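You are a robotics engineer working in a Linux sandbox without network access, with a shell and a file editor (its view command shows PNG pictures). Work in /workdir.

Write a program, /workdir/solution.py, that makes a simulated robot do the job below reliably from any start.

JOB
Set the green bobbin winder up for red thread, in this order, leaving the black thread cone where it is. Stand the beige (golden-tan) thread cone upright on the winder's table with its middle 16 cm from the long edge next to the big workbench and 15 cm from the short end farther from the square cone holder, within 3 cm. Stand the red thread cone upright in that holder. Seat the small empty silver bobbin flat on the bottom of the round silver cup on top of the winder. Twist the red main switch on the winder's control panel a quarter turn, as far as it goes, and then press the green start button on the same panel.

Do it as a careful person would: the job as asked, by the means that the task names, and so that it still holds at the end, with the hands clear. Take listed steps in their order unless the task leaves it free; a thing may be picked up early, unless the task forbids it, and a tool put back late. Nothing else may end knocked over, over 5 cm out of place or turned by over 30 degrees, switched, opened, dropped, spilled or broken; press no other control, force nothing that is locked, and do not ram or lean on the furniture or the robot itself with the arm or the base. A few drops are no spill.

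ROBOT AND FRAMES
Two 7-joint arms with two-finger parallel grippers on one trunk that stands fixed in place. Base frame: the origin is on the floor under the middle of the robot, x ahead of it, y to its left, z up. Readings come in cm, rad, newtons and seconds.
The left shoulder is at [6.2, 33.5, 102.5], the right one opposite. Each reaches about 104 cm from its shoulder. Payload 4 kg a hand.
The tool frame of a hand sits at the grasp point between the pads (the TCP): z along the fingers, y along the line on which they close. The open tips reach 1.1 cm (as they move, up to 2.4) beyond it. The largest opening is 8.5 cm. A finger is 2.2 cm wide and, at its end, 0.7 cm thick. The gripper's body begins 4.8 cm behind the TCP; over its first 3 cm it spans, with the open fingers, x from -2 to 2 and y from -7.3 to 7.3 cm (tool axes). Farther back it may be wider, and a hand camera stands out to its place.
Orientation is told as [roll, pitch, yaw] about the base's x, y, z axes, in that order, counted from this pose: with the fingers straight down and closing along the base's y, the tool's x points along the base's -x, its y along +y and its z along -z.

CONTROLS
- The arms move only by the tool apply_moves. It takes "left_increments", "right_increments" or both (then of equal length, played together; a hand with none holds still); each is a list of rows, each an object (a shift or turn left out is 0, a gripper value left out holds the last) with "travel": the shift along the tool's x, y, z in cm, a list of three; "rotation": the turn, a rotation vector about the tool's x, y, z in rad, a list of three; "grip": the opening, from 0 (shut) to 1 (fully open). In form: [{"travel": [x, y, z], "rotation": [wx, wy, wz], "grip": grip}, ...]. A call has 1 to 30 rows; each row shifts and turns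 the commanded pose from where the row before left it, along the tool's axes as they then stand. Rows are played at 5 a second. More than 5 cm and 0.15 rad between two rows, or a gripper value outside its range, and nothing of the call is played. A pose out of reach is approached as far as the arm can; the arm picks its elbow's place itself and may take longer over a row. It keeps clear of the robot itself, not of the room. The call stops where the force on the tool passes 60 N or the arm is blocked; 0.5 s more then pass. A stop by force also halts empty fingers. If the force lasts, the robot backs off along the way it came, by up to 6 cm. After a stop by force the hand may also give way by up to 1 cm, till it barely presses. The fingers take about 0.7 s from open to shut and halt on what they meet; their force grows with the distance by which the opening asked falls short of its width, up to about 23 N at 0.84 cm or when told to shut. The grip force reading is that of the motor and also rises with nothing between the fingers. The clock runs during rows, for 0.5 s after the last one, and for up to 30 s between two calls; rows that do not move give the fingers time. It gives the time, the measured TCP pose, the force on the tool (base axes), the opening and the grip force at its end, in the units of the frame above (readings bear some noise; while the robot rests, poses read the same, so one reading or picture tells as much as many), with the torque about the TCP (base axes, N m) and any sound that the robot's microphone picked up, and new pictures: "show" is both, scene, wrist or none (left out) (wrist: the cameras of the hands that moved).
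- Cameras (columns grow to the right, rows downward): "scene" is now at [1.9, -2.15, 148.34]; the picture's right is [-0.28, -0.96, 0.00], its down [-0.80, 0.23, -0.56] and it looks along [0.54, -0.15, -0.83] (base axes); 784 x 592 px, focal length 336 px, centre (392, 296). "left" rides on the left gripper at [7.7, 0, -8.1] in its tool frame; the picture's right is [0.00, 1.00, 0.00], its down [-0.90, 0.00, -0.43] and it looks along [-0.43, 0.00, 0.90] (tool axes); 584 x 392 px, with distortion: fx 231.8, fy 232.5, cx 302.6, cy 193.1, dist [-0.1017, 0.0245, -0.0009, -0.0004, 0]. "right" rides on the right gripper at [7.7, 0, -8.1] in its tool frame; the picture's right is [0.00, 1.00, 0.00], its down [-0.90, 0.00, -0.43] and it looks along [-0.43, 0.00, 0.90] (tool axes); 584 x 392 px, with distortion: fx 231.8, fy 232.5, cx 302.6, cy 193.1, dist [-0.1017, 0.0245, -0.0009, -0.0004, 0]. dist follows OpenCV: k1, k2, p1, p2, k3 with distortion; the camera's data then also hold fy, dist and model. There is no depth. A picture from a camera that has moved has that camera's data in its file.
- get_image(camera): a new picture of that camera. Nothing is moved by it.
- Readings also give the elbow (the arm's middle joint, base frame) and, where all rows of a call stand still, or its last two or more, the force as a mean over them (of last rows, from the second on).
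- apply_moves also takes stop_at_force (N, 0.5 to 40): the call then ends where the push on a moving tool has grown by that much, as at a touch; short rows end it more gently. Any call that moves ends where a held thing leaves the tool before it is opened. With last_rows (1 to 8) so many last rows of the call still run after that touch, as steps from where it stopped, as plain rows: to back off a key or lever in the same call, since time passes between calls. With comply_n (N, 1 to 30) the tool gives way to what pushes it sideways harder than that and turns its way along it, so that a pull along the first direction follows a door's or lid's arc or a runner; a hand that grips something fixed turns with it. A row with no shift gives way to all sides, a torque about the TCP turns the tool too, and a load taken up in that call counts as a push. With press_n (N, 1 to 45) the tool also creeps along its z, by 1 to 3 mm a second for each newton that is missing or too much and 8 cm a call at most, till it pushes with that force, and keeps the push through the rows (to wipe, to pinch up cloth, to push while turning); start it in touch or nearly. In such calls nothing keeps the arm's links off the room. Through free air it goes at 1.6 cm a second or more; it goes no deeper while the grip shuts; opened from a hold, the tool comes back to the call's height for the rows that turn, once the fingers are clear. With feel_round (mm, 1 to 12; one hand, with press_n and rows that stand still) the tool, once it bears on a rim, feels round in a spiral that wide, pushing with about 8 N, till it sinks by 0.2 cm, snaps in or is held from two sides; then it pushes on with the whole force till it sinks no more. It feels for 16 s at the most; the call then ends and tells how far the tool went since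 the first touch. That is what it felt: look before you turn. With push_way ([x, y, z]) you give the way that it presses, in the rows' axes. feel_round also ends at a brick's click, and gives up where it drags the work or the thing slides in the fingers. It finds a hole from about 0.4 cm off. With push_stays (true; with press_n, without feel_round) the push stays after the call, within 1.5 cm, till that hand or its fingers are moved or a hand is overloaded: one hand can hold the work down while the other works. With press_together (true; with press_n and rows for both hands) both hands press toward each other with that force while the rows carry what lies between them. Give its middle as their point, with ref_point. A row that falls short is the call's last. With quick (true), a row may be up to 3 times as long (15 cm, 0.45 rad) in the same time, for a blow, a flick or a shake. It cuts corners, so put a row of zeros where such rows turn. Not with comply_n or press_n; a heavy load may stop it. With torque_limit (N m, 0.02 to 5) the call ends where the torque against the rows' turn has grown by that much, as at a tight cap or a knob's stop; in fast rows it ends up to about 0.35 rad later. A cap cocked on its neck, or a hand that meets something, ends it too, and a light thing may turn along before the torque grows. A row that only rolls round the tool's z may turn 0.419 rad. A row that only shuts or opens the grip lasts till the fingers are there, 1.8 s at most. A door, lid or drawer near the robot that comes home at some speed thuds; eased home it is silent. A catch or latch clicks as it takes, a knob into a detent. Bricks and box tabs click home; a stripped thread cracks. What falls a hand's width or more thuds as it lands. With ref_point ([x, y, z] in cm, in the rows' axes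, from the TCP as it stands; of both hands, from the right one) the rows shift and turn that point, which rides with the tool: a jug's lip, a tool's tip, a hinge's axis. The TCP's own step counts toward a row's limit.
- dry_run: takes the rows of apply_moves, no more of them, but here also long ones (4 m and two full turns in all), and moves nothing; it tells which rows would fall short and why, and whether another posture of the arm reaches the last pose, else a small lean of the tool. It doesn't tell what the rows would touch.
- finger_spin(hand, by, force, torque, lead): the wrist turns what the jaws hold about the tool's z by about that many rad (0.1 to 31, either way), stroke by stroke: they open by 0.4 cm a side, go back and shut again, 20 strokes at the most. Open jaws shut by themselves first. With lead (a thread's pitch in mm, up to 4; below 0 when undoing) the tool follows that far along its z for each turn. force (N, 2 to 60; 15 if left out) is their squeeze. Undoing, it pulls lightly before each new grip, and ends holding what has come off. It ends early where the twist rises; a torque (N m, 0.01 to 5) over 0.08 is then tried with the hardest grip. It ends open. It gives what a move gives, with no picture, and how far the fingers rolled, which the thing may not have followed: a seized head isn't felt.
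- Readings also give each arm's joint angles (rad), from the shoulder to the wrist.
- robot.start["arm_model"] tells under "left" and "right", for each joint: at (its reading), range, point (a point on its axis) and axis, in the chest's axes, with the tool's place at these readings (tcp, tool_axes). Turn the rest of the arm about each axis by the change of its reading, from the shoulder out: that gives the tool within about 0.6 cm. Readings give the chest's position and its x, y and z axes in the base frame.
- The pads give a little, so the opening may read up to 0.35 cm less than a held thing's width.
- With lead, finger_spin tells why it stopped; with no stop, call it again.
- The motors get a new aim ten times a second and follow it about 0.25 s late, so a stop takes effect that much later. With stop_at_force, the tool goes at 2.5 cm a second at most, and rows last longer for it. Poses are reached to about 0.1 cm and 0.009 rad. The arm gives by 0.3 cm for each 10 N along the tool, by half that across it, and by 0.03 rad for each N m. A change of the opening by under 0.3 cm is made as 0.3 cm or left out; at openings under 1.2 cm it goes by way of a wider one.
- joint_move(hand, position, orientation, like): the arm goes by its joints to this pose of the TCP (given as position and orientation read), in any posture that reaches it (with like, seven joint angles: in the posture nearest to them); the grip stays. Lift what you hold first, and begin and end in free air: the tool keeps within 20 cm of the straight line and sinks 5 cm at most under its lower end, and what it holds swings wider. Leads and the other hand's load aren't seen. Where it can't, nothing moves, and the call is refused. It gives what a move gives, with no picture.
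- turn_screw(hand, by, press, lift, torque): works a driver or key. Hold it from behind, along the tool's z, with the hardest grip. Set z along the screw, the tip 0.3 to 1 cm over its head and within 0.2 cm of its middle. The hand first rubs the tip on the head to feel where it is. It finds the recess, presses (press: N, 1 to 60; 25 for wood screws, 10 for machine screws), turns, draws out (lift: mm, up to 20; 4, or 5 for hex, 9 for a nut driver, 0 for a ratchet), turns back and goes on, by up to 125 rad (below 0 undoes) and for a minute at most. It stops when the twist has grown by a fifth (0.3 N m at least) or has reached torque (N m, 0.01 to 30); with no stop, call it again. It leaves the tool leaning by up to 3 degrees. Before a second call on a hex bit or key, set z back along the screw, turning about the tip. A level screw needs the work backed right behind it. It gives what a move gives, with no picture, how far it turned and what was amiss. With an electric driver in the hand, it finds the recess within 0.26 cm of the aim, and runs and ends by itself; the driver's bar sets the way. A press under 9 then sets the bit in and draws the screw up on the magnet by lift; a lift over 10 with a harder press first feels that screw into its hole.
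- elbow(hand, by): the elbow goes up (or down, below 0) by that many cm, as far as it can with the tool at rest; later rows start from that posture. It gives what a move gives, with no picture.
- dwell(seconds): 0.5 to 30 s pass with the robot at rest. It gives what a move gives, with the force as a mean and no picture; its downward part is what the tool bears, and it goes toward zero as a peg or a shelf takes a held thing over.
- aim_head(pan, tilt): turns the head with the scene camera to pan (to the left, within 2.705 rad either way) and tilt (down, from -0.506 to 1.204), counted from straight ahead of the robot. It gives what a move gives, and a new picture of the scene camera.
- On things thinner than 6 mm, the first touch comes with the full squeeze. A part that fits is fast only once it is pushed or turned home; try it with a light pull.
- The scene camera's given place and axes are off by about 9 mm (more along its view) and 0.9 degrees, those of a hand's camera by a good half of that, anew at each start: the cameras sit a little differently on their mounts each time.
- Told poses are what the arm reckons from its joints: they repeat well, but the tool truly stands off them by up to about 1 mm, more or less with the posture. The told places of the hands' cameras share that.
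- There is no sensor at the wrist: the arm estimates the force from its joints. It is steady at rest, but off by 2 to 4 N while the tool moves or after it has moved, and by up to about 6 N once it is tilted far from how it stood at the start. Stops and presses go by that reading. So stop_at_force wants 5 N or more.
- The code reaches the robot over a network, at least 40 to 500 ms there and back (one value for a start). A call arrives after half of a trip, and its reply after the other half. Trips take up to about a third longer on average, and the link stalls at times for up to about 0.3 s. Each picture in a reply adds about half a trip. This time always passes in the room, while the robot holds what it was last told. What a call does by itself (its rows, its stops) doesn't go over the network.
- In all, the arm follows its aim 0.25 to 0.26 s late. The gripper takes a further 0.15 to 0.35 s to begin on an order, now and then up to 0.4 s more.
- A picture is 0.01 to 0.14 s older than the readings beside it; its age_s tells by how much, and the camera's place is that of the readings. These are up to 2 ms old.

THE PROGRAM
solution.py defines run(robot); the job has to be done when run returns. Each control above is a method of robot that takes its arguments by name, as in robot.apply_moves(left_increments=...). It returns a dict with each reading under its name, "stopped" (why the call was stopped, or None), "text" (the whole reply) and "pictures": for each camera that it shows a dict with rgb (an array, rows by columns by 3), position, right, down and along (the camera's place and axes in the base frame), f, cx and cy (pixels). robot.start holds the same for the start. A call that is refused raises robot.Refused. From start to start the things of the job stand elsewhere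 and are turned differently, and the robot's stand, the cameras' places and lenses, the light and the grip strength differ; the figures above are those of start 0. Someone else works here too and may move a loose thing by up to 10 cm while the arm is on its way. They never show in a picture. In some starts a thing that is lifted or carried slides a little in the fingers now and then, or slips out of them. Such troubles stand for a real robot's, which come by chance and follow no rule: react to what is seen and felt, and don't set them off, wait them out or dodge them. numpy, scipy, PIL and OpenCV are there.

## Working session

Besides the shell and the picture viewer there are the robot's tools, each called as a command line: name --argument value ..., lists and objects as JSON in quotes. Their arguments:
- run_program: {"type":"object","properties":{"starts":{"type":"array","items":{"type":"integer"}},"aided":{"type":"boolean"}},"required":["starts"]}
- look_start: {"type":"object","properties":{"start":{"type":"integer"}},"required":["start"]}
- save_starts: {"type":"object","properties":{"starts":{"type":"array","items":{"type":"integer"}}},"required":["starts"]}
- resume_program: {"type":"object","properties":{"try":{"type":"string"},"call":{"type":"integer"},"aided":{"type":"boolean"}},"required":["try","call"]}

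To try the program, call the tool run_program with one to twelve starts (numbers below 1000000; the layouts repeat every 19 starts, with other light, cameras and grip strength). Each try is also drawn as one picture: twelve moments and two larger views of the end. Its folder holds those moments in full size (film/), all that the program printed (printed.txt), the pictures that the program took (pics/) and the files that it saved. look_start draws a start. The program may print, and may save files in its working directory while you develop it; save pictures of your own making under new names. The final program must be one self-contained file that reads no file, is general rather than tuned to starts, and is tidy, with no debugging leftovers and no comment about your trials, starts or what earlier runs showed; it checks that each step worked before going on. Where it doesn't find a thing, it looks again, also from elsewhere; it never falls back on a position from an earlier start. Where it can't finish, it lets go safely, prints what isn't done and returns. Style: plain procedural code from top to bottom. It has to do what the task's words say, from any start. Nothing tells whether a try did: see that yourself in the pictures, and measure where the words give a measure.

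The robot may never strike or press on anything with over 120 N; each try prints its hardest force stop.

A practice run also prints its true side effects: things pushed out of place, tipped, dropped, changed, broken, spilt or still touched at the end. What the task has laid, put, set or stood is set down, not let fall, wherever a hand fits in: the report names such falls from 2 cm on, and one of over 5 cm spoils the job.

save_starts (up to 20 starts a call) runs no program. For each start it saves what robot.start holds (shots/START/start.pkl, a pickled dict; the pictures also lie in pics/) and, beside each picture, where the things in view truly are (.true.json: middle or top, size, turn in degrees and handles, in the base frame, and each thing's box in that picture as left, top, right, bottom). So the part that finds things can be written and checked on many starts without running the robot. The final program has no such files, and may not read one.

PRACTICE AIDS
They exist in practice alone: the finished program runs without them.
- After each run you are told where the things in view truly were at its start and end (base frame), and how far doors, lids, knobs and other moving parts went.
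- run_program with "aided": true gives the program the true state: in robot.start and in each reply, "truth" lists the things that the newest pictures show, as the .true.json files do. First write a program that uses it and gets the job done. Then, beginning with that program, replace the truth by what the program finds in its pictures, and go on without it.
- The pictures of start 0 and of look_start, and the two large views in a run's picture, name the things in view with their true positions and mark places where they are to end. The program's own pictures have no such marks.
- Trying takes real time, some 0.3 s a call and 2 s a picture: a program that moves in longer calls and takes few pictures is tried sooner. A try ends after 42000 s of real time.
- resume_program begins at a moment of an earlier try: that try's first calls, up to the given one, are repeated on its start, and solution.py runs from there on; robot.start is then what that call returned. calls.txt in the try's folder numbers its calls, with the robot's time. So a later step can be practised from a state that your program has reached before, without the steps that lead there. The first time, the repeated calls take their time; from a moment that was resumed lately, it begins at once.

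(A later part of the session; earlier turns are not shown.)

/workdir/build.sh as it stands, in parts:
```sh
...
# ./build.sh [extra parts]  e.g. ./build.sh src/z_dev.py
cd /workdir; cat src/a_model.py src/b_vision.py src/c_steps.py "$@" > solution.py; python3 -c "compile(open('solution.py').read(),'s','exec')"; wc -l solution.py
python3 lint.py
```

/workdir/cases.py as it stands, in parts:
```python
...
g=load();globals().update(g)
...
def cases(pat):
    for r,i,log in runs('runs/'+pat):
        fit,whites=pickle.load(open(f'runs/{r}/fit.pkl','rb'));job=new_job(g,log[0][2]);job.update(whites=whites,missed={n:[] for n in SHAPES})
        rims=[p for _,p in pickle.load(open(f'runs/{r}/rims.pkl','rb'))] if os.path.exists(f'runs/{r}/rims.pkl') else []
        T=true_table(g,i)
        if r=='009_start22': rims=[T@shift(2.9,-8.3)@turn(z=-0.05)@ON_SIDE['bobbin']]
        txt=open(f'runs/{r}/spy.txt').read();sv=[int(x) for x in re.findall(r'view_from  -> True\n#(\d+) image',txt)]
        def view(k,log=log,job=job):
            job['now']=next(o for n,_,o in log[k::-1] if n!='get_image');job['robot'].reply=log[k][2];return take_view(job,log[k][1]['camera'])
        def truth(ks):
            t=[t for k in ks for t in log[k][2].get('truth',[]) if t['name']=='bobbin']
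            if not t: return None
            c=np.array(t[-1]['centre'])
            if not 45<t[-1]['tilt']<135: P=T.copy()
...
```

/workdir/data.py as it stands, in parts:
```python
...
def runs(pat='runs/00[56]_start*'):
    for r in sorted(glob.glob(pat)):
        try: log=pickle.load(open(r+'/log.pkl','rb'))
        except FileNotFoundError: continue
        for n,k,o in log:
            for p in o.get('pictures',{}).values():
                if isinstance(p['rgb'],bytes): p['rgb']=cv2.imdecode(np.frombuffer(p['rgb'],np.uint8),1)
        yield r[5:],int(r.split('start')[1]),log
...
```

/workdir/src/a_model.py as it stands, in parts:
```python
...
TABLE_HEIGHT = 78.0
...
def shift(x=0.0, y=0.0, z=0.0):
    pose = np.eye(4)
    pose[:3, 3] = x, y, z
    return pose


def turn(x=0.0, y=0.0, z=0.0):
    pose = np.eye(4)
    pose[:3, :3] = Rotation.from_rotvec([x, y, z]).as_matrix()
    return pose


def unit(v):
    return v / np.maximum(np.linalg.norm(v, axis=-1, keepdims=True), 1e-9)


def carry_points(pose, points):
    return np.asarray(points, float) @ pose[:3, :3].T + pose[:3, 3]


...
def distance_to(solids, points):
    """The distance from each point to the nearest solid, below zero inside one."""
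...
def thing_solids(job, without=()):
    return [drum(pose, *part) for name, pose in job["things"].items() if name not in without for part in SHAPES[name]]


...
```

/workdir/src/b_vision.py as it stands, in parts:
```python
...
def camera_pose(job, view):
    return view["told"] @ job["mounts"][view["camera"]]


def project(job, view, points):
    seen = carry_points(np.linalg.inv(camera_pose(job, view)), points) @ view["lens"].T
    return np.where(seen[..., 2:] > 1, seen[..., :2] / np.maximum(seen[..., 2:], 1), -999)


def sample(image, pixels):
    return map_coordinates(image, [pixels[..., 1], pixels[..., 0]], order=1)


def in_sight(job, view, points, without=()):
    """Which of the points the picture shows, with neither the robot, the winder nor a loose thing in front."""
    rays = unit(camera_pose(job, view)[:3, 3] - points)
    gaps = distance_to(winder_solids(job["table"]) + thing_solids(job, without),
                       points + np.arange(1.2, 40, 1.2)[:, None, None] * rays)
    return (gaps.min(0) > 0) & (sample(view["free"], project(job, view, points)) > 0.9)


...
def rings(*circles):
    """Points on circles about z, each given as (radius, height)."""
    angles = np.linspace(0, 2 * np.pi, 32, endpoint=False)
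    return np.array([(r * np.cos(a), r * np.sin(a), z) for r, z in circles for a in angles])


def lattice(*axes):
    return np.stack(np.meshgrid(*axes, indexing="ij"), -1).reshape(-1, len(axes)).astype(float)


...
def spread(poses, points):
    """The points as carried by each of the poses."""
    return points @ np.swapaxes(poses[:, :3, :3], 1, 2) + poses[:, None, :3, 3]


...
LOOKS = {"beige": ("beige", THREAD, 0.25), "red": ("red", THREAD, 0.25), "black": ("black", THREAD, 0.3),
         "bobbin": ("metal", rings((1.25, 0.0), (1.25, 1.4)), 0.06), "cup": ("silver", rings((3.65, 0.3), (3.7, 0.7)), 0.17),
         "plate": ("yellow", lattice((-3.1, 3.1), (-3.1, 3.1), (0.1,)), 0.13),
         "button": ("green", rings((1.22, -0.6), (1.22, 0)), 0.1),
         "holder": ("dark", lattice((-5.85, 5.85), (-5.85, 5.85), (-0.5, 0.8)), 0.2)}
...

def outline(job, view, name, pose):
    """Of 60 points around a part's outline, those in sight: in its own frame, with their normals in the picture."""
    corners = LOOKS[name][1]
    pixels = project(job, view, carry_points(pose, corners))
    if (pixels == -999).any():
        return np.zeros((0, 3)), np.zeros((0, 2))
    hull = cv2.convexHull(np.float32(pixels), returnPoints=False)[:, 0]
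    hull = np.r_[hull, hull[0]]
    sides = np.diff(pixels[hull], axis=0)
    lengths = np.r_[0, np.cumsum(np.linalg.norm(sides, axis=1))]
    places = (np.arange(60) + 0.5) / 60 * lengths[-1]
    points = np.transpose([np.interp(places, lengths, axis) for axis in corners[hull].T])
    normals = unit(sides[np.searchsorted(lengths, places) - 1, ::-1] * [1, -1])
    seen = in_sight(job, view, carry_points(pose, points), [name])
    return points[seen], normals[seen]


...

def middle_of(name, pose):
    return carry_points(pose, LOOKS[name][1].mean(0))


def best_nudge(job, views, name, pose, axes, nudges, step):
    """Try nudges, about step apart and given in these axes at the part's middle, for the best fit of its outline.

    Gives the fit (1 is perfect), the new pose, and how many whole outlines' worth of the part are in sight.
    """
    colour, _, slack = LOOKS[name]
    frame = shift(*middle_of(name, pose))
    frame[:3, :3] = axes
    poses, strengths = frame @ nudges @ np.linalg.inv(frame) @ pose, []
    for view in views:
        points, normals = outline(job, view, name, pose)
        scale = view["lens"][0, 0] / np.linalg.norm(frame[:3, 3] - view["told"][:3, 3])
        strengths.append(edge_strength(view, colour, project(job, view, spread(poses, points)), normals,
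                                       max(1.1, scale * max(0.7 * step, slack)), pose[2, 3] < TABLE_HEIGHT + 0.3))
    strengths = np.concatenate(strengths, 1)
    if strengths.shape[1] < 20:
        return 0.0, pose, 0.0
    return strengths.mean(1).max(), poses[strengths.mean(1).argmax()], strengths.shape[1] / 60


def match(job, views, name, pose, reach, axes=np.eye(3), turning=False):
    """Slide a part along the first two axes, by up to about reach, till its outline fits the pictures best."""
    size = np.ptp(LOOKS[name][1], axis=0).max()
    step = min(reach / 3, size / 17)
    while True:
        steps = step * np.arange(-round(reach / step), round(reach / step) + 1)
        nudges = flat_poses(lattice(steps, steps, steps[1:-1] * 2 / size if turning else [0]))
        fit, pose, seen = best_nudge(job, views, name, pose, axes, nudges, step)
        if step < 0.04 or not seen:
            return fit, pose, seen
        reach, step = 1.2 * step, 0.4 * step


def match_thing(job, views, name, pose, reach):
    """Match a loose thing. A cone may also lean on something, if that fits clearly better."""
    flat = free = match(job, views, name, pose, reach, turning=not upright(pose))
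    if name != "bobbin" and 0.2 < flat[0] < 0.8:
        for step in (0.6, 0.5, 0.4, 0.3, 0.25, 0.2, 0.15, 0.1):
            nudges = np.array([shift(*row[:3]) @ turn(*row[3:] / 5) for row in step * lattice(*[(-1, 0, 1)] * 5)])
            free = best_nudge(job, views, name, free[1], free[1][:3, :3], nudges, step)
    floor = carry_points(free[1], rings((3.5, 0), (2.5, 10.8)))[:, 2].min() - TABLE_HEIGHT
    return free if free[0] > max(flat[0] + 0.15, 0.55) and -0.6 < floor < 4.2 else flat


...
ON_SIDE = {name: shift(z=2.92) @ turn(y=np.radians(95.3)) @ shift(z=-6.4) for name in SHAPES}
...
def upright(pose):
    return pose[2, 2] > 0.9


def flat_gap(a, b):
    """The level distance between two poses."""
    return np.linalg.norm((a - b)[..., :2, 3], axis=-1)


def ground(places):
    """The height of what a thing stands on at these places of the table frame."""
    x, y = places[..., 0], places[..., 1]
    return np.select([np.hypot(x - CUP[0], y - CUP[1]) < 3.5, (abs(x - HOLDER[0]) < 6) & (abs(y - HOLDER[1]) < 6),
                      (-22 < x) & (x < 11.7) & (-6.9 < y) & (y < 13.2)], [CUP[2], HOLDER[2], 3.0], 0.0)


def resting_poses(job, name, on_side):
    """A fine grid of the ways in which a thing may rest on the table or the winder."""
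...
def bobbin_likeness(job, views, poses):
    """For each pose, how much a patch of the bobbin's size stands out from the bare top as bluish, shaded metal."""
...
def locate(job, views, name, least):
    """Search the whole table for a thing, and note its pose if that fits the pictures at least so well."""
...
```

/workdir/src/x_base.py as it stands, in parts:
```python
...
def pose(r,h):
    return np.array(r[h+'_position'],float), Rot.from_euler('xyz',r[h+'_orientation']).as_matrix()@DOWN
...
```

```bash
cd /workdir && python3 - <<'EOF'
b=open('src/b_vision.py').read()
i=b.index('def outline(');j=b.index('def middle_of(')
b=b[:i]+'''def hull_edges(job, view, name, pose):
    """60 points around a part's outline in its own frame, and the way the outline runs there in the picture."""
    corners = LOOKS[name][1]
    pixels = project(job, view, carry_points(pose, corners))
    hull = cv2.convexHull(np.float32(pixels), returnPoints=False)[:, 0]
    hull = np.r_[hull, hull[0]]
    sides = np.diff(pixels[hull], axis=0)
    lengths = np.r_[0, np.cumsum(np.linalg.norm(sides, axis=1))]
    places = (np.arange(60) + 0.5) / 60 * lengths[-1]
    points = np.transpose([np.interp(places, lengths, axis) for axis in corners[hull].T])
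    return points, sides[np.searchsorted(lengths, places) - 1]


def spool_edges(job, view, name, pose):
    """The same for the bobbin's two flanges and its core, as far as the nearer flange doesn't hide them."""
    eye = carry_points(np.linalg.inv(pose), camera_pose(job, view)[:3, 3])
    flanges = LOOKS[name][1]
    core = lattice((-0.42, 0.42), np.linspace(0.25, 1.15, 5)) @ [unit(np.cross([0, 0, 1], eye)), [0, 0, 1]]
    points, ways = np.vstack([flanges, core]), np.vstack([np.cross([0, 0, 1], flanges), core * [0, 0, 1]])
    crossings = points + (eye - points) * (np.clip(eye[2], 0, 1.4) - points[:, 2:]) / (eye[2] - points[:, 2:] + 1e-9)
    shown = np.hypot(*crossings.T[:2]) > 1.2
    ahead, here = (project(job, view, carry_points(pose, points + far * ways)) for far in (0.01, 0))
    return points[shown], (ahead - here)[shown]


def outline(job, view, name, pose):
    """The points of a part's edges that are in sight, in its own frame, with their normals in the picture."""
    if (project(job, view, carry_points(pose, LOOKS[name][1])) == -999).any():
        return np.zeros((0, 3)), np.zeros((0, 2))
    points, ways = (spool_edges if name == "bobbin" and not upright(pose) else hull_edges)(job, view, name, pose)
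    seen = in_sight(job, view, carry_points(pose, points), [name])
    return points[seen], unit(ways[seen, ::-1] * [1, -1])


RIDGE=0.5
def edge_strength(view, colour, pixels, normals, blur, pose):
    """How clearly the colour ends at these pixels, up to 1.

    Bare metal has any kind of edge, and glints on an upright rim. Lying flat, it is bluer than the table.
    """
    def drop(image, ways):
        return sum(weight * (sample(image, pixels - far * blur * ways) - sample(image, pixels + far * blur * ways))
                   for far, weight in ((0.5, 0.24), (1.0, 0.34), (1.5, 0.27), (2.0, 0.15)))

    def contrast(ways):
        if upright(pose):
            return drop(view["shade"], ways) ** 2
        before, middle, behind = (sample(view["shade"], pixels + far * blur * ways) for far in (-1.4, 0, 1.4))
        return np.maximum(drop(view["shade"], ways) ** 2, RIDGE*np.maximum(middle - np.maximum(before, behind), 0) ** 2)

    if colour != "metal":
        return drop(view[colour], normals)
    across, along = contrast(normals), contrast(normals[:, ::-1] * [1, -1])
    strength = (across - along) / (across + along + 0.06 ** 2)
    on_table = pose[2, 3] < TABLE_HEIGHT + 0.3
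    return 0.65 * strength + 0.35 * np.tanh(drop(view["tint"], normals) / 0.025) if on_table else strength


'''+b[j:]
b=b.replace("max(0.7 * step, slack)), pose[2, 3] < TABLE_HEIGHT + 0.3))","max(0.7 * step, slack)), pose))")
b=b.replace('''def match_thing(''','''def match_on_rim(job, views, place, reach):
    """Match the bobbin standing on its rim, turned in any way, near this pose of its foot."""
    rough = [match(job, views, "bobbin", place @ turn(z=heading) @ ON_SIDE["bobbin"], reach, finest=0.2)
             for heading in np.radians(np.arange(0, 180, 20))]
    rough.sort(key=lambda entry: -entry[0])
    return max((match(job, views, "bobbin", pose, 0.3, turning=True) for _, pose, _ in rough[:2]), key=lambda entry: entry[0])


def match_thing(''')
b=b.replace("axes=np.eye(3), turning=False):","axes=np.eye(3), turning=False, finest=0.04):").replace("if step < 0.04 or not seen","if step < finest or not seen")
open('src/b_vision.py','w').write(b)
EOF
cat > w1.py <<'EOF'
from cases import *
rng=np.random.default_rng(0);g['RIDGE']=float(sys.argv[2])
mid=lambda P:carry_points(P,(0,0,.7))
for kind,r,ks,job,view,P,sc in cases(sys.argv[1]):
    if P is None: continue
    V=[view(k) for k in ks[:3]];up=upright(P);foot=job['table'].copy();foot[:3,3]=mid(P)-[0,0,.7 if up else 1.25]+np.r_[rng.uniform(-.4,.4,2),0]
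    foot[2,3]=78+ground((np.linalg.inv(job['table'])@P)[:3,3]);t=time.time()
    f=match(job,V,'bobbin',foot,1.2);s=match_on_rim(job,V,foot,1.2)
    print(kind[:2],r,ks[0],'flat' if up else 'RIM ',f"flat {f[0]:.2f} rim {s[0]:.2f} err {np.linalg.norm(mid((f if up else s)[1])-mid(P)):.2f}",'' if up else f"ang {np.degrees(np.arccos(min(1,abs(s[1][:3,2]@P[:3,2])))):.0f}",flush=True)
EOF
export OMP_NUM_THREADS=1; time (python3 w1.py '0[01][90]*' 2 > o1 & python3 w1.py '011*' 2 > o2; wait); cat o1 o2 | grep RIM | sort | cut -c1-70 | sed 's/_start/_/;s/RIM  //' | paste - -;  cat o1 o2 | grep -v RIM | awk '{print $6-$8,$0}' | sort -n | head -12;cat o1 o2 | grep -vc RIM
```

```text
cl 010_48 68 flat 0.44 rim 0.83 err 0.21 ang 0	cl 010_48 84 flat 0.40 rim 0.70 err 0.16 ang 1
cl 010_48 89 flat 0.34 rim 0.51 err 0.09 ang 1	cl 010_52 115 flat 0.58 rim 0.83 err 0.42 ang 2
cl 010_52 130 flat 0.47 rim 0.61 err 0.12 ang 0	cl 010_52 135 flat 0.42 rim 0.41 err 0.12 ang 1
cl 010_52 171 flat 0.65 rim 0.65 err 0.14 ang 1	cl 010_52 182 flat 0.79 rim 0.75 err 0.24 ang 3
cl 010_52 187 flat 0.52 rim 0.70 err 0.20 ang 2	cl 011_57 107 flat 0.30 rim 0.37 err 0.74 ang 0
cl 011_57 38 flat 0.26 rim 0.65 err 0.24 ang 1	cl 011_57 55 flat 0.36 rim 0.65 err 0.10 ang 3
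cl 011_57 60 flat 0.23 rim 0.50 err 0.11 ang 1	cl 011_57 76 flat 0.37 rim 0.45 err 0.08 ang 1
cl 011_57 89 flat 0.34 rim 0.40 err 0.63 ang 3	cl 011_57 94 flat 0.27 rim 0.43 err 1.46 ang 3
cl 011_61 102 flat 0.33 rim 0.43 err 1.31 ang 88	cl 011_61 107 flat 0.40 rim 0.42 err 0.64 ang 7
cl 011_61 120 flat 0.42 rim 0.33 err 0.95 ang 87	cl 011_61 57 flat 0.29 rim 0.71 err 0.10 ang 2
cl 011_61 72 flat 0.37 rim 0.45 err 0.05 ang 3	cl 011_61 77 flat 0.38 rim 0.33 err 0.43 ang 8
cl 011_61 90 flat 0.36 rim 0.56 err 0.08 ang 3	cl 011_68 37 flat 0.55 rim 0.84 err 0.50 ang 0
cl 011_68 49 flat 0.45 rim 0.66 err 0.36 ang 0	cl 011_68 54 flat 0.36 rim 0.41 err 0.24 ang 1
cl 011_68 67 flat 0.33 rim 0.52 err 0.24 ang 2	cl 011_68 79 flat 0.35 rim 0.53 err 0.27 ang 1
cl 011_68 84 flat 0.26 rim 0.29 err 0.15 ang 3	cl 011_68 97 flat 0.37 rim 0.70 err 0.16 ang 0
cl 011_72 36 flat 0.13 rim 0.82 err 0.29 ang 0	cl 011_72 49 flat 0.45 rim 0.44 err 0.10 ang 9
cl 011_72 54 flat 0.30 rim 0.65 err 0.13 ang 4	cl 011_72 67 flat 0.45 rim 0.34 err 0.34 ang 7
cl 011_72 78 flat 0.34 rim 0.40 err 0.14 ang 7	cl 011_72 83 flat 0.25 rim 0.60 err 0.08 ang 4
cl 011_83 35 flat 0.45 rim 0.80 err 0.24 ang 3	cl 011_83 48 flat 0.33 rim 0.39 err 1.25 ang 76
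cl 011_83 53 flat 0.22 rim 0.47 err 0.52 ang 4	cl 011_83 67 flat 0.37 rim 0.42 err 0.49 ang 2
cl 011_83 81 flat 0.41 rim 0.39 err 0.54 ang 4	cl 011_83 86 flat 0.35 rim 0.63 err 0.06 ang 2
cl 011_83 99 flat 0.42 rim 0.50 err 0.15 ang 5	su 009_22 112 flat 0.45 rim 0.35 err 0.29 ang 4
su 009_22 156 flat 0.42 rim 0.27 err 1.06 ang 45	su 010_48 74 flat 0.44 rim 0.40 err 0.15 ang 0
su 010_52 119 flat 0.32 rim 0.37 err 0.31 ang 0	su 010_52 175 flat 0.44 rim 0.43 err 0.20 ang 1
su 011_57 111 flat 0.35 rim 0.28 err 0.17 ang 1	su 011_57 45 flat 0.31 rim 0.48 err 0.10 ang 2
su 011_57 80 flat 0.28 rim 0.34 err 0.14 ang 0	su 011_61 124 flat 0.39 rim 0.65 err 0.26 ang 3
su 011_61 63 flat 0.39 rim 0.37 err 0.13 ang 2	su 011_61 93 flat 0.38 rim 0.48 err 0.32 ang 3
su 011_68 100 flat 0.40 rim 0.60 err 0.19 ang 0	su 011_68 41 flat 0.45 rim 0.70 err 0.25 ang 1
su 011_68 70 flat 0.32 rim 0.48 err 0.19 ang 1	su 011_72 40 flat 0.42 rim 0.50 err 0.18 ang 4
su 011_72 70 flat 0.42 rim 0.46 err 0.10 ang 0	su 011_83 104 flat 0.44 rim 0.31 err 1.24 ang 81
su 011_83 39 flat 0.28 rim 0.58 err 0.13 ang 1	su 011_83 71 flat 0.38 rim 0.34 err 0.12 ang 1
0.08 cl 010_start52 94 flat flat 0.72 rim 0.64 err 0.12 
0.14 cl 010_start52 148 flat flat 0.78 rim 0.64 err 0.18 
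0.16 su 009_start28 9 flat flat 0.48 rim 0.32 err 0.23 
0.16 su 009_start29 7 flat flat 0.55 rim 0.39 err 0.22 
0.19 cl 010_start52 372 flat flat 0.55 rim 0.36 err 0.37 
0.2 su 009_start25 9 flat flat 0.45 rim 0.25 err 0.31 
0.2 su 010_start52 11 flat flat 0.48 rim 0.28 err 0.63 
0.21 su 011_start83 5 flat flat 0.56 rim 0.35 err 0.34 
0.22 cl 009_start25 88 flat flat 0.63 rim 0.41 err 0.09 
0.22 cl 010_start52 71 flat flat 0.61 rim 0.39 err 0.06 
0.23 cl 010_start52 158 flat flat 0.47 rim 0.24 err 0.23 
0.24 cl 009_start29 87 flat flat 0.66 rim 0.42 err 0.14 
95
real	0m49.676s
user	1m23.065s
sys	0m1.370s
```

```bash
cd /workdir && cat > w2.py <<'EOF'
from cases import *
import copy
C=[]
for pat in('009_start22','01*'):
  for kind,r,ks,job,view,P,sc in cases(pat):
    if P is not None and not upright(P): C.append((kind,dict(job),[{k:v[k] for k in('camera','told','lens','shade','tint','free')} for v in map(view,ks[:3])],P))
mid=lambda P:carry_points(P,(0,0,.7))
src=open('src/b_vision.py').read()
def trial(label,*subs):
    s=src
    for a,b in subs: assert a in s,a;s=s.replace(a,b)
    exec(s,g);rng=np.random.default_rng(0);R=[]
    for kind,job,V,P in C:
        foot=job['table'].copy();foot[:3,3]=mid(P)+np.r_[rng.uniform(-.4,.4,2),0];foot[2,3]=78+ground((np.linalg.inv(job['table'])@P)[:3,3])
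        f=g['match_on_rim'](job,V,foot,1.2);o=g['match_on_rim'](job,V,foot@shift(-4.5,-1),1.2)
        R.append((kind=='close',f[0],np.linalg.norm(mid(f[1])-mid(P)),np.degrees(np.arccos(min(1,abs(f[1][:3,2]@P[:3,2])))),o[0]))
    R=np.array(R);print(label,*[f"| fit {np.median(x[:,1]):.2f} min {x[:,1].min():.2f} off {np.percentile(x[:,4],90):.2f} err {np.median(x[:,2]):.2f} >.45: {(x[:,2]>.45).sum()} ang>12: {(x[:,3]>12).sum()}" for x in(R[R[:,0]==1],R[R[:,0]==0])],flush=True)
exec(open(sys.argv[1]).read())
EOF
cat > e1 <<'EOF'
trial('r2',('RIDGE=0.5','RIDGE=2'))
trial('r6',('RIDGE=0.5','RIDGE=6'))
trial('both',('RIDGE*np.maximum(middle - np.maximum(before, behind), 0) ** 2','2*(middle-(before+behind)/2)**2'))
trial('eps',('RIDGE=0.5','RIDGE=2'),('0.06 ** 2','0.12 ** 2'))
EOF
cat > e2 <<'EOF'
IN=('flanges = LOOKS[name][1]','flanges = rings((1.25, 0.06), (1.25, 1.34))')
CL=('np.clip(eye[2], 0, 1.4)','np.clip(eye[2], 0.06, 1.34)')
R=('RIDGE=0.5','RIDGE=3')
trial('in',R,IN,CL)
trial('in core3',R,IN,CL,('(-0.42, 0.42)','(-0.42, 0, 0.42)'))
trial('in speed',R,IN,CL,('return points[shown], (ahead - here)[shown]','sp=np.linalg.norm(ahead-here,axis=1);shown&=(sp>.4*sp.max())|(np.arange(len(sp))>63);return points[shown], (ahead - here)[shown]'))
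trial('in wide',R,IN,CL,('(-1.4, 0, 1.4)','(-2, 0, 2)'))
EOF
export OMP_NUM_THREADS=1; (python3 w2.py e1 > o1 & python3 w2.py e2 > o2; wait); cat o1 o2
```

```text
r2 | fit 0.52 min 0.30 off 0.26 err 0.23 >.45: 10 ang>12: 4 | fit 0.44 min 0.28 off 0.26 err 0.19 >.45: 2 ang>12: 2
r6 | fit 0.53 min 0.29 off 0.26 err 0.22 >.45: 11 ang>12: 3 | fit 0.46 min 0.28 off 0.27 err 0.19 >.45: 1 ang>12: 1
both | fit 0.51 min 0.25 off 0.26 err 0.20 >.45: 10 ang>12: 2 | fit 0.47 min 0.27 off 0.26 err 0.16 >.45: 1 ang>12: 1
eps | fit 0.42 min 0.23 off 0.19 err 0.24 >.45: 13 ang>12: 4 | fit 0.39 min 0.22 off 0.19 err 0.18 >.45: 2 ang>12: 2
in | fit 0.54 min 0.33 off 0.25 err 0.19 >.45: 10 ang>12: 4 | fit 0.44 min 0.27 off 0.27 err 0.19 >.45: 4 ang>12: 3
in core3 | fit 0.53 min 0.31 off 0.21 err 0.17 >.45: 7 ang>12: 3 | fit 0.44 min 0.28 off 0.24 err 0.18 >.45: 1 ang>12: 1
in speed | fit 0.56 min 0.27 off 0.30 err 0.19 >.45: 7 ang>12: 4 | fit 0.48 min 0.27 off 0.26 err 0.18 >.45: 2 ang>12: 2
in wide | fit 0.56 min 0.29 off 0.25 err 0.19 >.45: 8 ang>12: 4 | fit 0.44 min 0.27 off 0.27 err 0.18 >.45: 4 ang>12: 4
```

```bash
cd /workdir && python3 - <<'EOF'
b=open('src/b_vision.py').read()
for x,y in [('RIDGE=0.5\n',''),('RIDGE*np.maximum(middle - np.maximum(before, behind), 0) ** 2','0.5 * (2 * middle - before - behind) ** 2'),('flanges = LOOKS[name][1]','flanges = rings((1.25, 0.06), (1.25, 1.34))'),('np.clip(eye[2], 0, 1.4)','np.clip(eye[2], 0.06, 1.34)'),('(-0.42, 0.42)','(-0.42, 0, 0.42)')]:
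    assert x in b;b=b.replace(x,y)
open('src/b_vision.py','w').write(b)
EOF
cat > e1 <<'EOF'
trial('base')
trial('speed',('return points[shown], (ahead - here)[shown]','sp=np.linalg.norm(ahead-here,axis=1);shown&=(sp>.4*sp.max())|(np.arange(len(sp))>63);return points[shown], (ahead - here)[shown]'))
trial('eps',('0.06 ** 2','0.04 ** 2'))
trial('blur',('max(1.1, scale','max(0.85, scale'))
EOF
cat > w3.py <<'EOF'
# rank of the true bobbin place in the likeness maps
from cases import *
def dark_likeness(job, views, poses):
    inside, around = rings((0.3, 1.25), (0.7, 1.8), (0.7, 0.7))[::3], rings((2.7, 0), (3.2, 0))[::2]
    total, seen = 0, 0
    for view in views:
        within, outside = (project(job, view, spread(poses, points)) for points in (inside, around))
        shade, tint = (cv2.GaussianBlur(view[part], (0, 0), 0.8) for part in ("shade", "tint"))
        plain = np.clip((0.3 - np.abs(tint - 0.08)) / 0.08, 0, 1) * view["silver"]
        bare = sample(plain*np.clip((shade + 1.15) / 0.35, 0, 1), outside)
        shading = np.subtract(*np.percentile(sample(shade, within), (80, 20), axis=1))
        darker = (sample(shade, outside) * bare).sum(1) / (bare.sum(1) + 0.01)-np.percentile(sample(shade, within),40, 1)
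        setting = sample(plain, within).mean(1) ** 2 * np.clip((bare + sample(view["olive"], outside)).mean(1) / 0.7, 0, 1)**2
        nearness = np.minimum(1, 40 / np.linalg.norm(poses[:, :3, 3] - view["told"][:3, 3], axis=1))
        weight = nearness * in_sight(job, view, poses[:, :3, 3] + [0, 0, 1.4], ["bobbin"])
        total, seen = total + weight * setting * np.tanh(darker / 0.3) * np.tanh(shading / 0.15), seen + weight
    return total / (seen + 0.3)
for pat in('009_start22','01*'):
  for kind,r,ks,job,view,P,sc in cases(pat):
    if P is None or kind!='survey' or upright(P): continue
    V=[view(k) for k in ks[:3]];S=[view(sc)]
    for n in('beige','red','black'): locate(job,V+S*(n!='black'),n,.3)
    poses=resting_poses(job,'bobbin',False);o=f"{r} {ks[0]}"
    for L in(bobbin_likeness(job,V,poses),dark_likeness(job,V,poses)):
        top=L.max()
        for k in range(12):
            p=poses[L.argmax()];d=np.linalg.norm((p[:3,3]-carry_points(P,(0,0,.7)))[:2])
            if d<1.5: break
            L[flat_gap(poses,p)<3]=-9
        l=L.max();L[flat_gap(poses,p)<3]=-9;o+=f" | rank {k} d {d:.1f} like {l:.2f} other {top if k else L.max():.2f}"
    print(o,flush=True)
EOF
export OMP_NUM_THREADS=1; (python3 w2.py e1 > o1 & python3 w3.py > o2; wait); cat o1 o2
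```

```text
base | fit 0.54 min 0.29 off 0.23 err 0.17 >.45: 8 ang>12: 3 | fit 0.46 min 0.27 off 0.23 err 0.16 >.45: 2 ang>12: 2
speed | fit 0.59 min 0.32 off 0.24 err 0.15 >.45: 3 ang>12: 1 | fit 0.50 min 0.28 off 0.22 err 0.17 >.45: 1 ang>12: 1
eps | fit 0.58 min 0.34 off 0.30 err 0.17 >.45: 8 ang>12: 3 | fit 0.48 min 0.28 off 0.26 err 0.16 >.45: 2 ang>12: 2
blur | fit 0.53 min 0.28 off 0.20 err 0.17 >.45: 7 ang>12: 3 | fit 0.47 min 0.27 off 0.21 err 0.15 >.45: 0 ang>12: 0
009_start22 112 | rank 11 d 46.6 like 0.15 other 0.34 | rank 5 d 0.6 like 0.75 other 0.88
009_start22 156 | rank 11 d 50.9 like 0.14 other 0.37 | rank 4 d 0.6 like 0.78 other 0.88
010_start48 74 | rank 8 d 0.8 like 0.23 other 0.61 | rank 5 d 1.0 like 0.74 other 0.83
010_start52 119 | rank 7 d 1.4 like 0.20 other 0.46 | rank 0 d 0.9 like 0.86 other 0.82
010_start52 175 | rank 11 d 44.7 like 0.13 other 0.51 | rank 11 d 38.7 like 0.75 other 0.82
011_start57 45 | rank 11 d 31.5 like 0.18 other 0.41 | rank 5 d 0.9 like 0.80 other 0.86
011_start57 80 | rank 11 d 13.6 like 0.17 other 0.41 | rank 1 d 0.6 like 0.84 other 0.86
011_start57 111 | rank 8 d 0.3 like 0.23 other 0.39 | rank 1 d 0.5 like 0.85 other 0.86
011_start61 63 | rank 4 d 0.5 like 0.30 other 0.37 | rank 11 d 0.5 like 0.76 other 0.83
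011_start61 93 | rank 6 d 1.0 like 0.22 other 0.38 | rank 1 d 1.1 like 0.83 other 0.83
011_start61 124 | rank 11 d 23.2 like 0.18 other 0.37 | rank 3 d 0.8 like 0.83 other 0.84
011_start68 41 | rank 11 d 17.6 like 0.19 other 0.35 | rank 1 d 1.0 like 0.86 other 0.86
011_start68 70 | rank 11 d 6.7 like 0.18 other 0.42 | rank 2 d 0.8 like 0.84 other 0.87
011_start68 100 | rank 11 d 22.6 like 0.18 other 0.44 | rank 2 d 0.6 like 0.81 other 0.86
011_start72 40 | rank 11 d 35.6 like 0.18 other 0.45 | rank 4 d 1.2 like 0.79 other 0.87
011_start72 70 | rank 2 d 1.0 like 0.33 other 0.42 | rank 7 d 0.3 like 0.75 other 0.87
011_start83 39 | rank 11 d 30.9 like 0.16 other 0.40 | rank 10 d 1.1 like 0.68 other 0.81
011_start83 71 | rank 3 d 0.4 like 0.24 other 0.41 | rank 0 d 0.5 like 0.84 other 0.79
011_start83 104 | rank 11 d 9.8 like 0.17 other 0.42 | rank 11 d 24.7 like 0.65 other 0.80
```

```bash
cd /workdir && python3 - <<'EOF'
b=open('src/b_vision.py').read()
x='''    shown = np.hypot(*crossings.T[:2]) > 1.2
    ahead, here = (project(job, view, carry_points(pose, points + far * ways)) for far in (0.01, 0))
    return points[shown], (ahead - here)[shown]
'''
y='''    runs = np.subtract(*(project(job, view, carry_points(pose, points + far * unit(ways))) for far in (0.01, 0)))
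    lengths = np.linalg.norm(runs, axis=1)
    shown = (np.hypot(*crossings.T[:2]) > 1.2) & (lengths > 0.4 * lengths.max())
    return points[shown], runs[shown]
'''
assert x in b;b=b.replace(x,y).replace("as far as the nearer flange doesn't hide them","where they are neither hidden nor seen end on")
open('src/b_vision.py','w').write(b)
EOF
cat > w3.py <<'EOF'
from cases import *
def dark_likeness(job, views, poses):
    inside, around = rings((0.3, 1.25), (0.7, 1.8), (0.7, 0.7))[::3], rings((3.0, 0.6))[::2]
    total, seen = 0, 0
    for view in views:
        within, outside = (project(job, view, spread(poses, points)) for points in (inside, around))
        shade, tint = (cv2.GaussianBlur(view[part], (0, 0), 0.8) for part in ("shade", "tint"))
        plain = np.clip((0.3 - np.abs(tint - 0.08)) / 0.08, 0, 1) * view["silver"]
        shading = np.subtract(*np.percentile(sample(shade, within), (80, 20), axis=1))
        darker = np.tanh((sample(shade, outside)-np.percentile(sample(shade, within),40, 1)[:,None])/.25)
        apart = np.maximum(darker,1-sample(plain,outside))
        apart=np.sort(apart,1)[:,:8].mean(1)
        nearness = np.minimum(1, 40 / np.linalg.norm(poses[:, :3, 3] - view["told"][:3, 3], axis=1))
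        weight = nearness * in_sight(job, view, poses[:, :3, 3] + [0, 0, 1.4], ["bobbin"])
        total, seen = total + weight * sample(plain, within).mean(1) ** 2* apart * np.tanh(shading / 0.15), seen + weight
    return total / (seen + 0.3)
ims=[]
for pat in('009_start22','01*'):
  for kind,r,ks,job,view,P,sc in cases(pat):
    if P is None or kind!='survey' or upright(P): continue
    V=[view(k) for k in ks[:3]];S=[view(sc)]
    for n in('beige','red','black'): locate(job,V+S*(n!='black'),n,.2)
    poses=resting_poses(job,'bobbin',False);poses=poses[distance_to(thing_solids(job),poses[:,:3,3]+[0,0,1])>.6];o=f"{r} {ks[0]}";Ti=np.linalg.inv(job['table'])
    L=dark_likeness(job,V,poses)
    for k in range(5):
        p=poses[L.argmax()];d=np.linalg.norm((p[:3,3]-carry_points(P,(0,0,.7)))[:2]);u=(Ti@p)[:2,3]
        o+=f" {'*' if d<1.5 else ''}({u[0]:.0f},{u[1]:.0f}){L.max():.2f}/{match_on_rim(job,V,p,1.2)[0]:.2f}"
        L[flat_gap(poses,p)<3]=-9
    print(o.replace('0.','.'),flush=True)
EOF
python3 w3.py
```

```text
009_start22 112 (-35,4).69/.19 (4,16).68/.00 *(3,-9).66/.42 (-35,7).62/.12 (-35,1).60/.30
009_start22 156 (4,16).68/.00 (-35,4).67/.22 *(3,-8).67/.36 (-35,7).61/.05 (-35,1).55/.27
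010_start48 74 (-26,11).75/.28 (-35,4).71/.11 *(-9,-17).70/.45 (-35,7).62/.21 (-30,1).58/.23
010_start52 119 *(10,-15).84/.41 (-26,10).68/.37 (-35,4).65/.36 (-18,-9).61/.20 (4,16).59/.00
010_start52 175 (-26,10).70/.39 (-35,4).69/.17 (-7,-19).62/.00 (4,16).60/.00 (-18,-9).59/.21
011_start57 45 *(-6,-12).74/.51 (-35,4).68/.21 (-35,7).61/.11 (4,16).61/.00 (-26,-0).60/.28
011_start57 80 *(3,-8).77/.36 (-35,7).62/.12 (4,16).62/.00 (-26,11).61/.29 (-35,4).60/.21
011_start57 111 *(1,-9).76/.32 (-26,11).64/.27 (4,16).63/.00 (-28,1).62/.25 (-35,7).62/.00
011_start61 63 (-35,4).74/.11 (-35,7).63/.00 (-16,21).60/.35 (4,16).59/.00 (-25,9).58/.43
011_start61 93 *(10,-9).78/.50 (-35,4).74/.14 (-35,1).62/.21 (-35,7).62/.37 (-25,9).60/.38
011_start61 124 *(17,-4).82/.64 (-35,4).72/.15 (-35,7).62/.71 (-25,9).61/.39 (4,16).59/.00
011_start68 41 *(16,-17).86/.70 (-26,10).70/.36 (-35,4).69/.15 (-35,1).66/.25 (-35,8).63/.09
011_start68 70 *(4,-9).77/.51 (-26,10).72/.38 (-35,4).72/.13 (-29,1).66/.26 (-34,-0).66/.29
011_start68 100 *(8,-14).77/.70 (-35,4).73/.15 (-26,10).71/.38 (-35,1).65/.28 (4,16).65/.00
011_start72 40 (-26,11).76/.28 (-35,4).76/.26 *(-4,-13).76/.59 (-35,1).64/.29 (-18,-9).58/.19
011_start72 70 *(-9,-16).77/.51 (-26,11).77/.29 (-35,4).76/.25 (-35,1).65/.27 (-29,1).61/.23
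011_start83 39 (-26,11).68/.23 *(9,-9).67/.63 (-35,4).65/.13 (-35,7).63/.10 (-25,-0).59/.32
011_start83 71 *(7,-9).79/.38 (-28,11).68/.31 (-35,4).67/.12 (-35,7).62/.00 (-25,-0).62/.21
011_start83 104 (-35,4).68/.20 (-26,11).65/.25 (-35,7).63/.00 (-25,-0).61/.36 (2,16).57/.00
```

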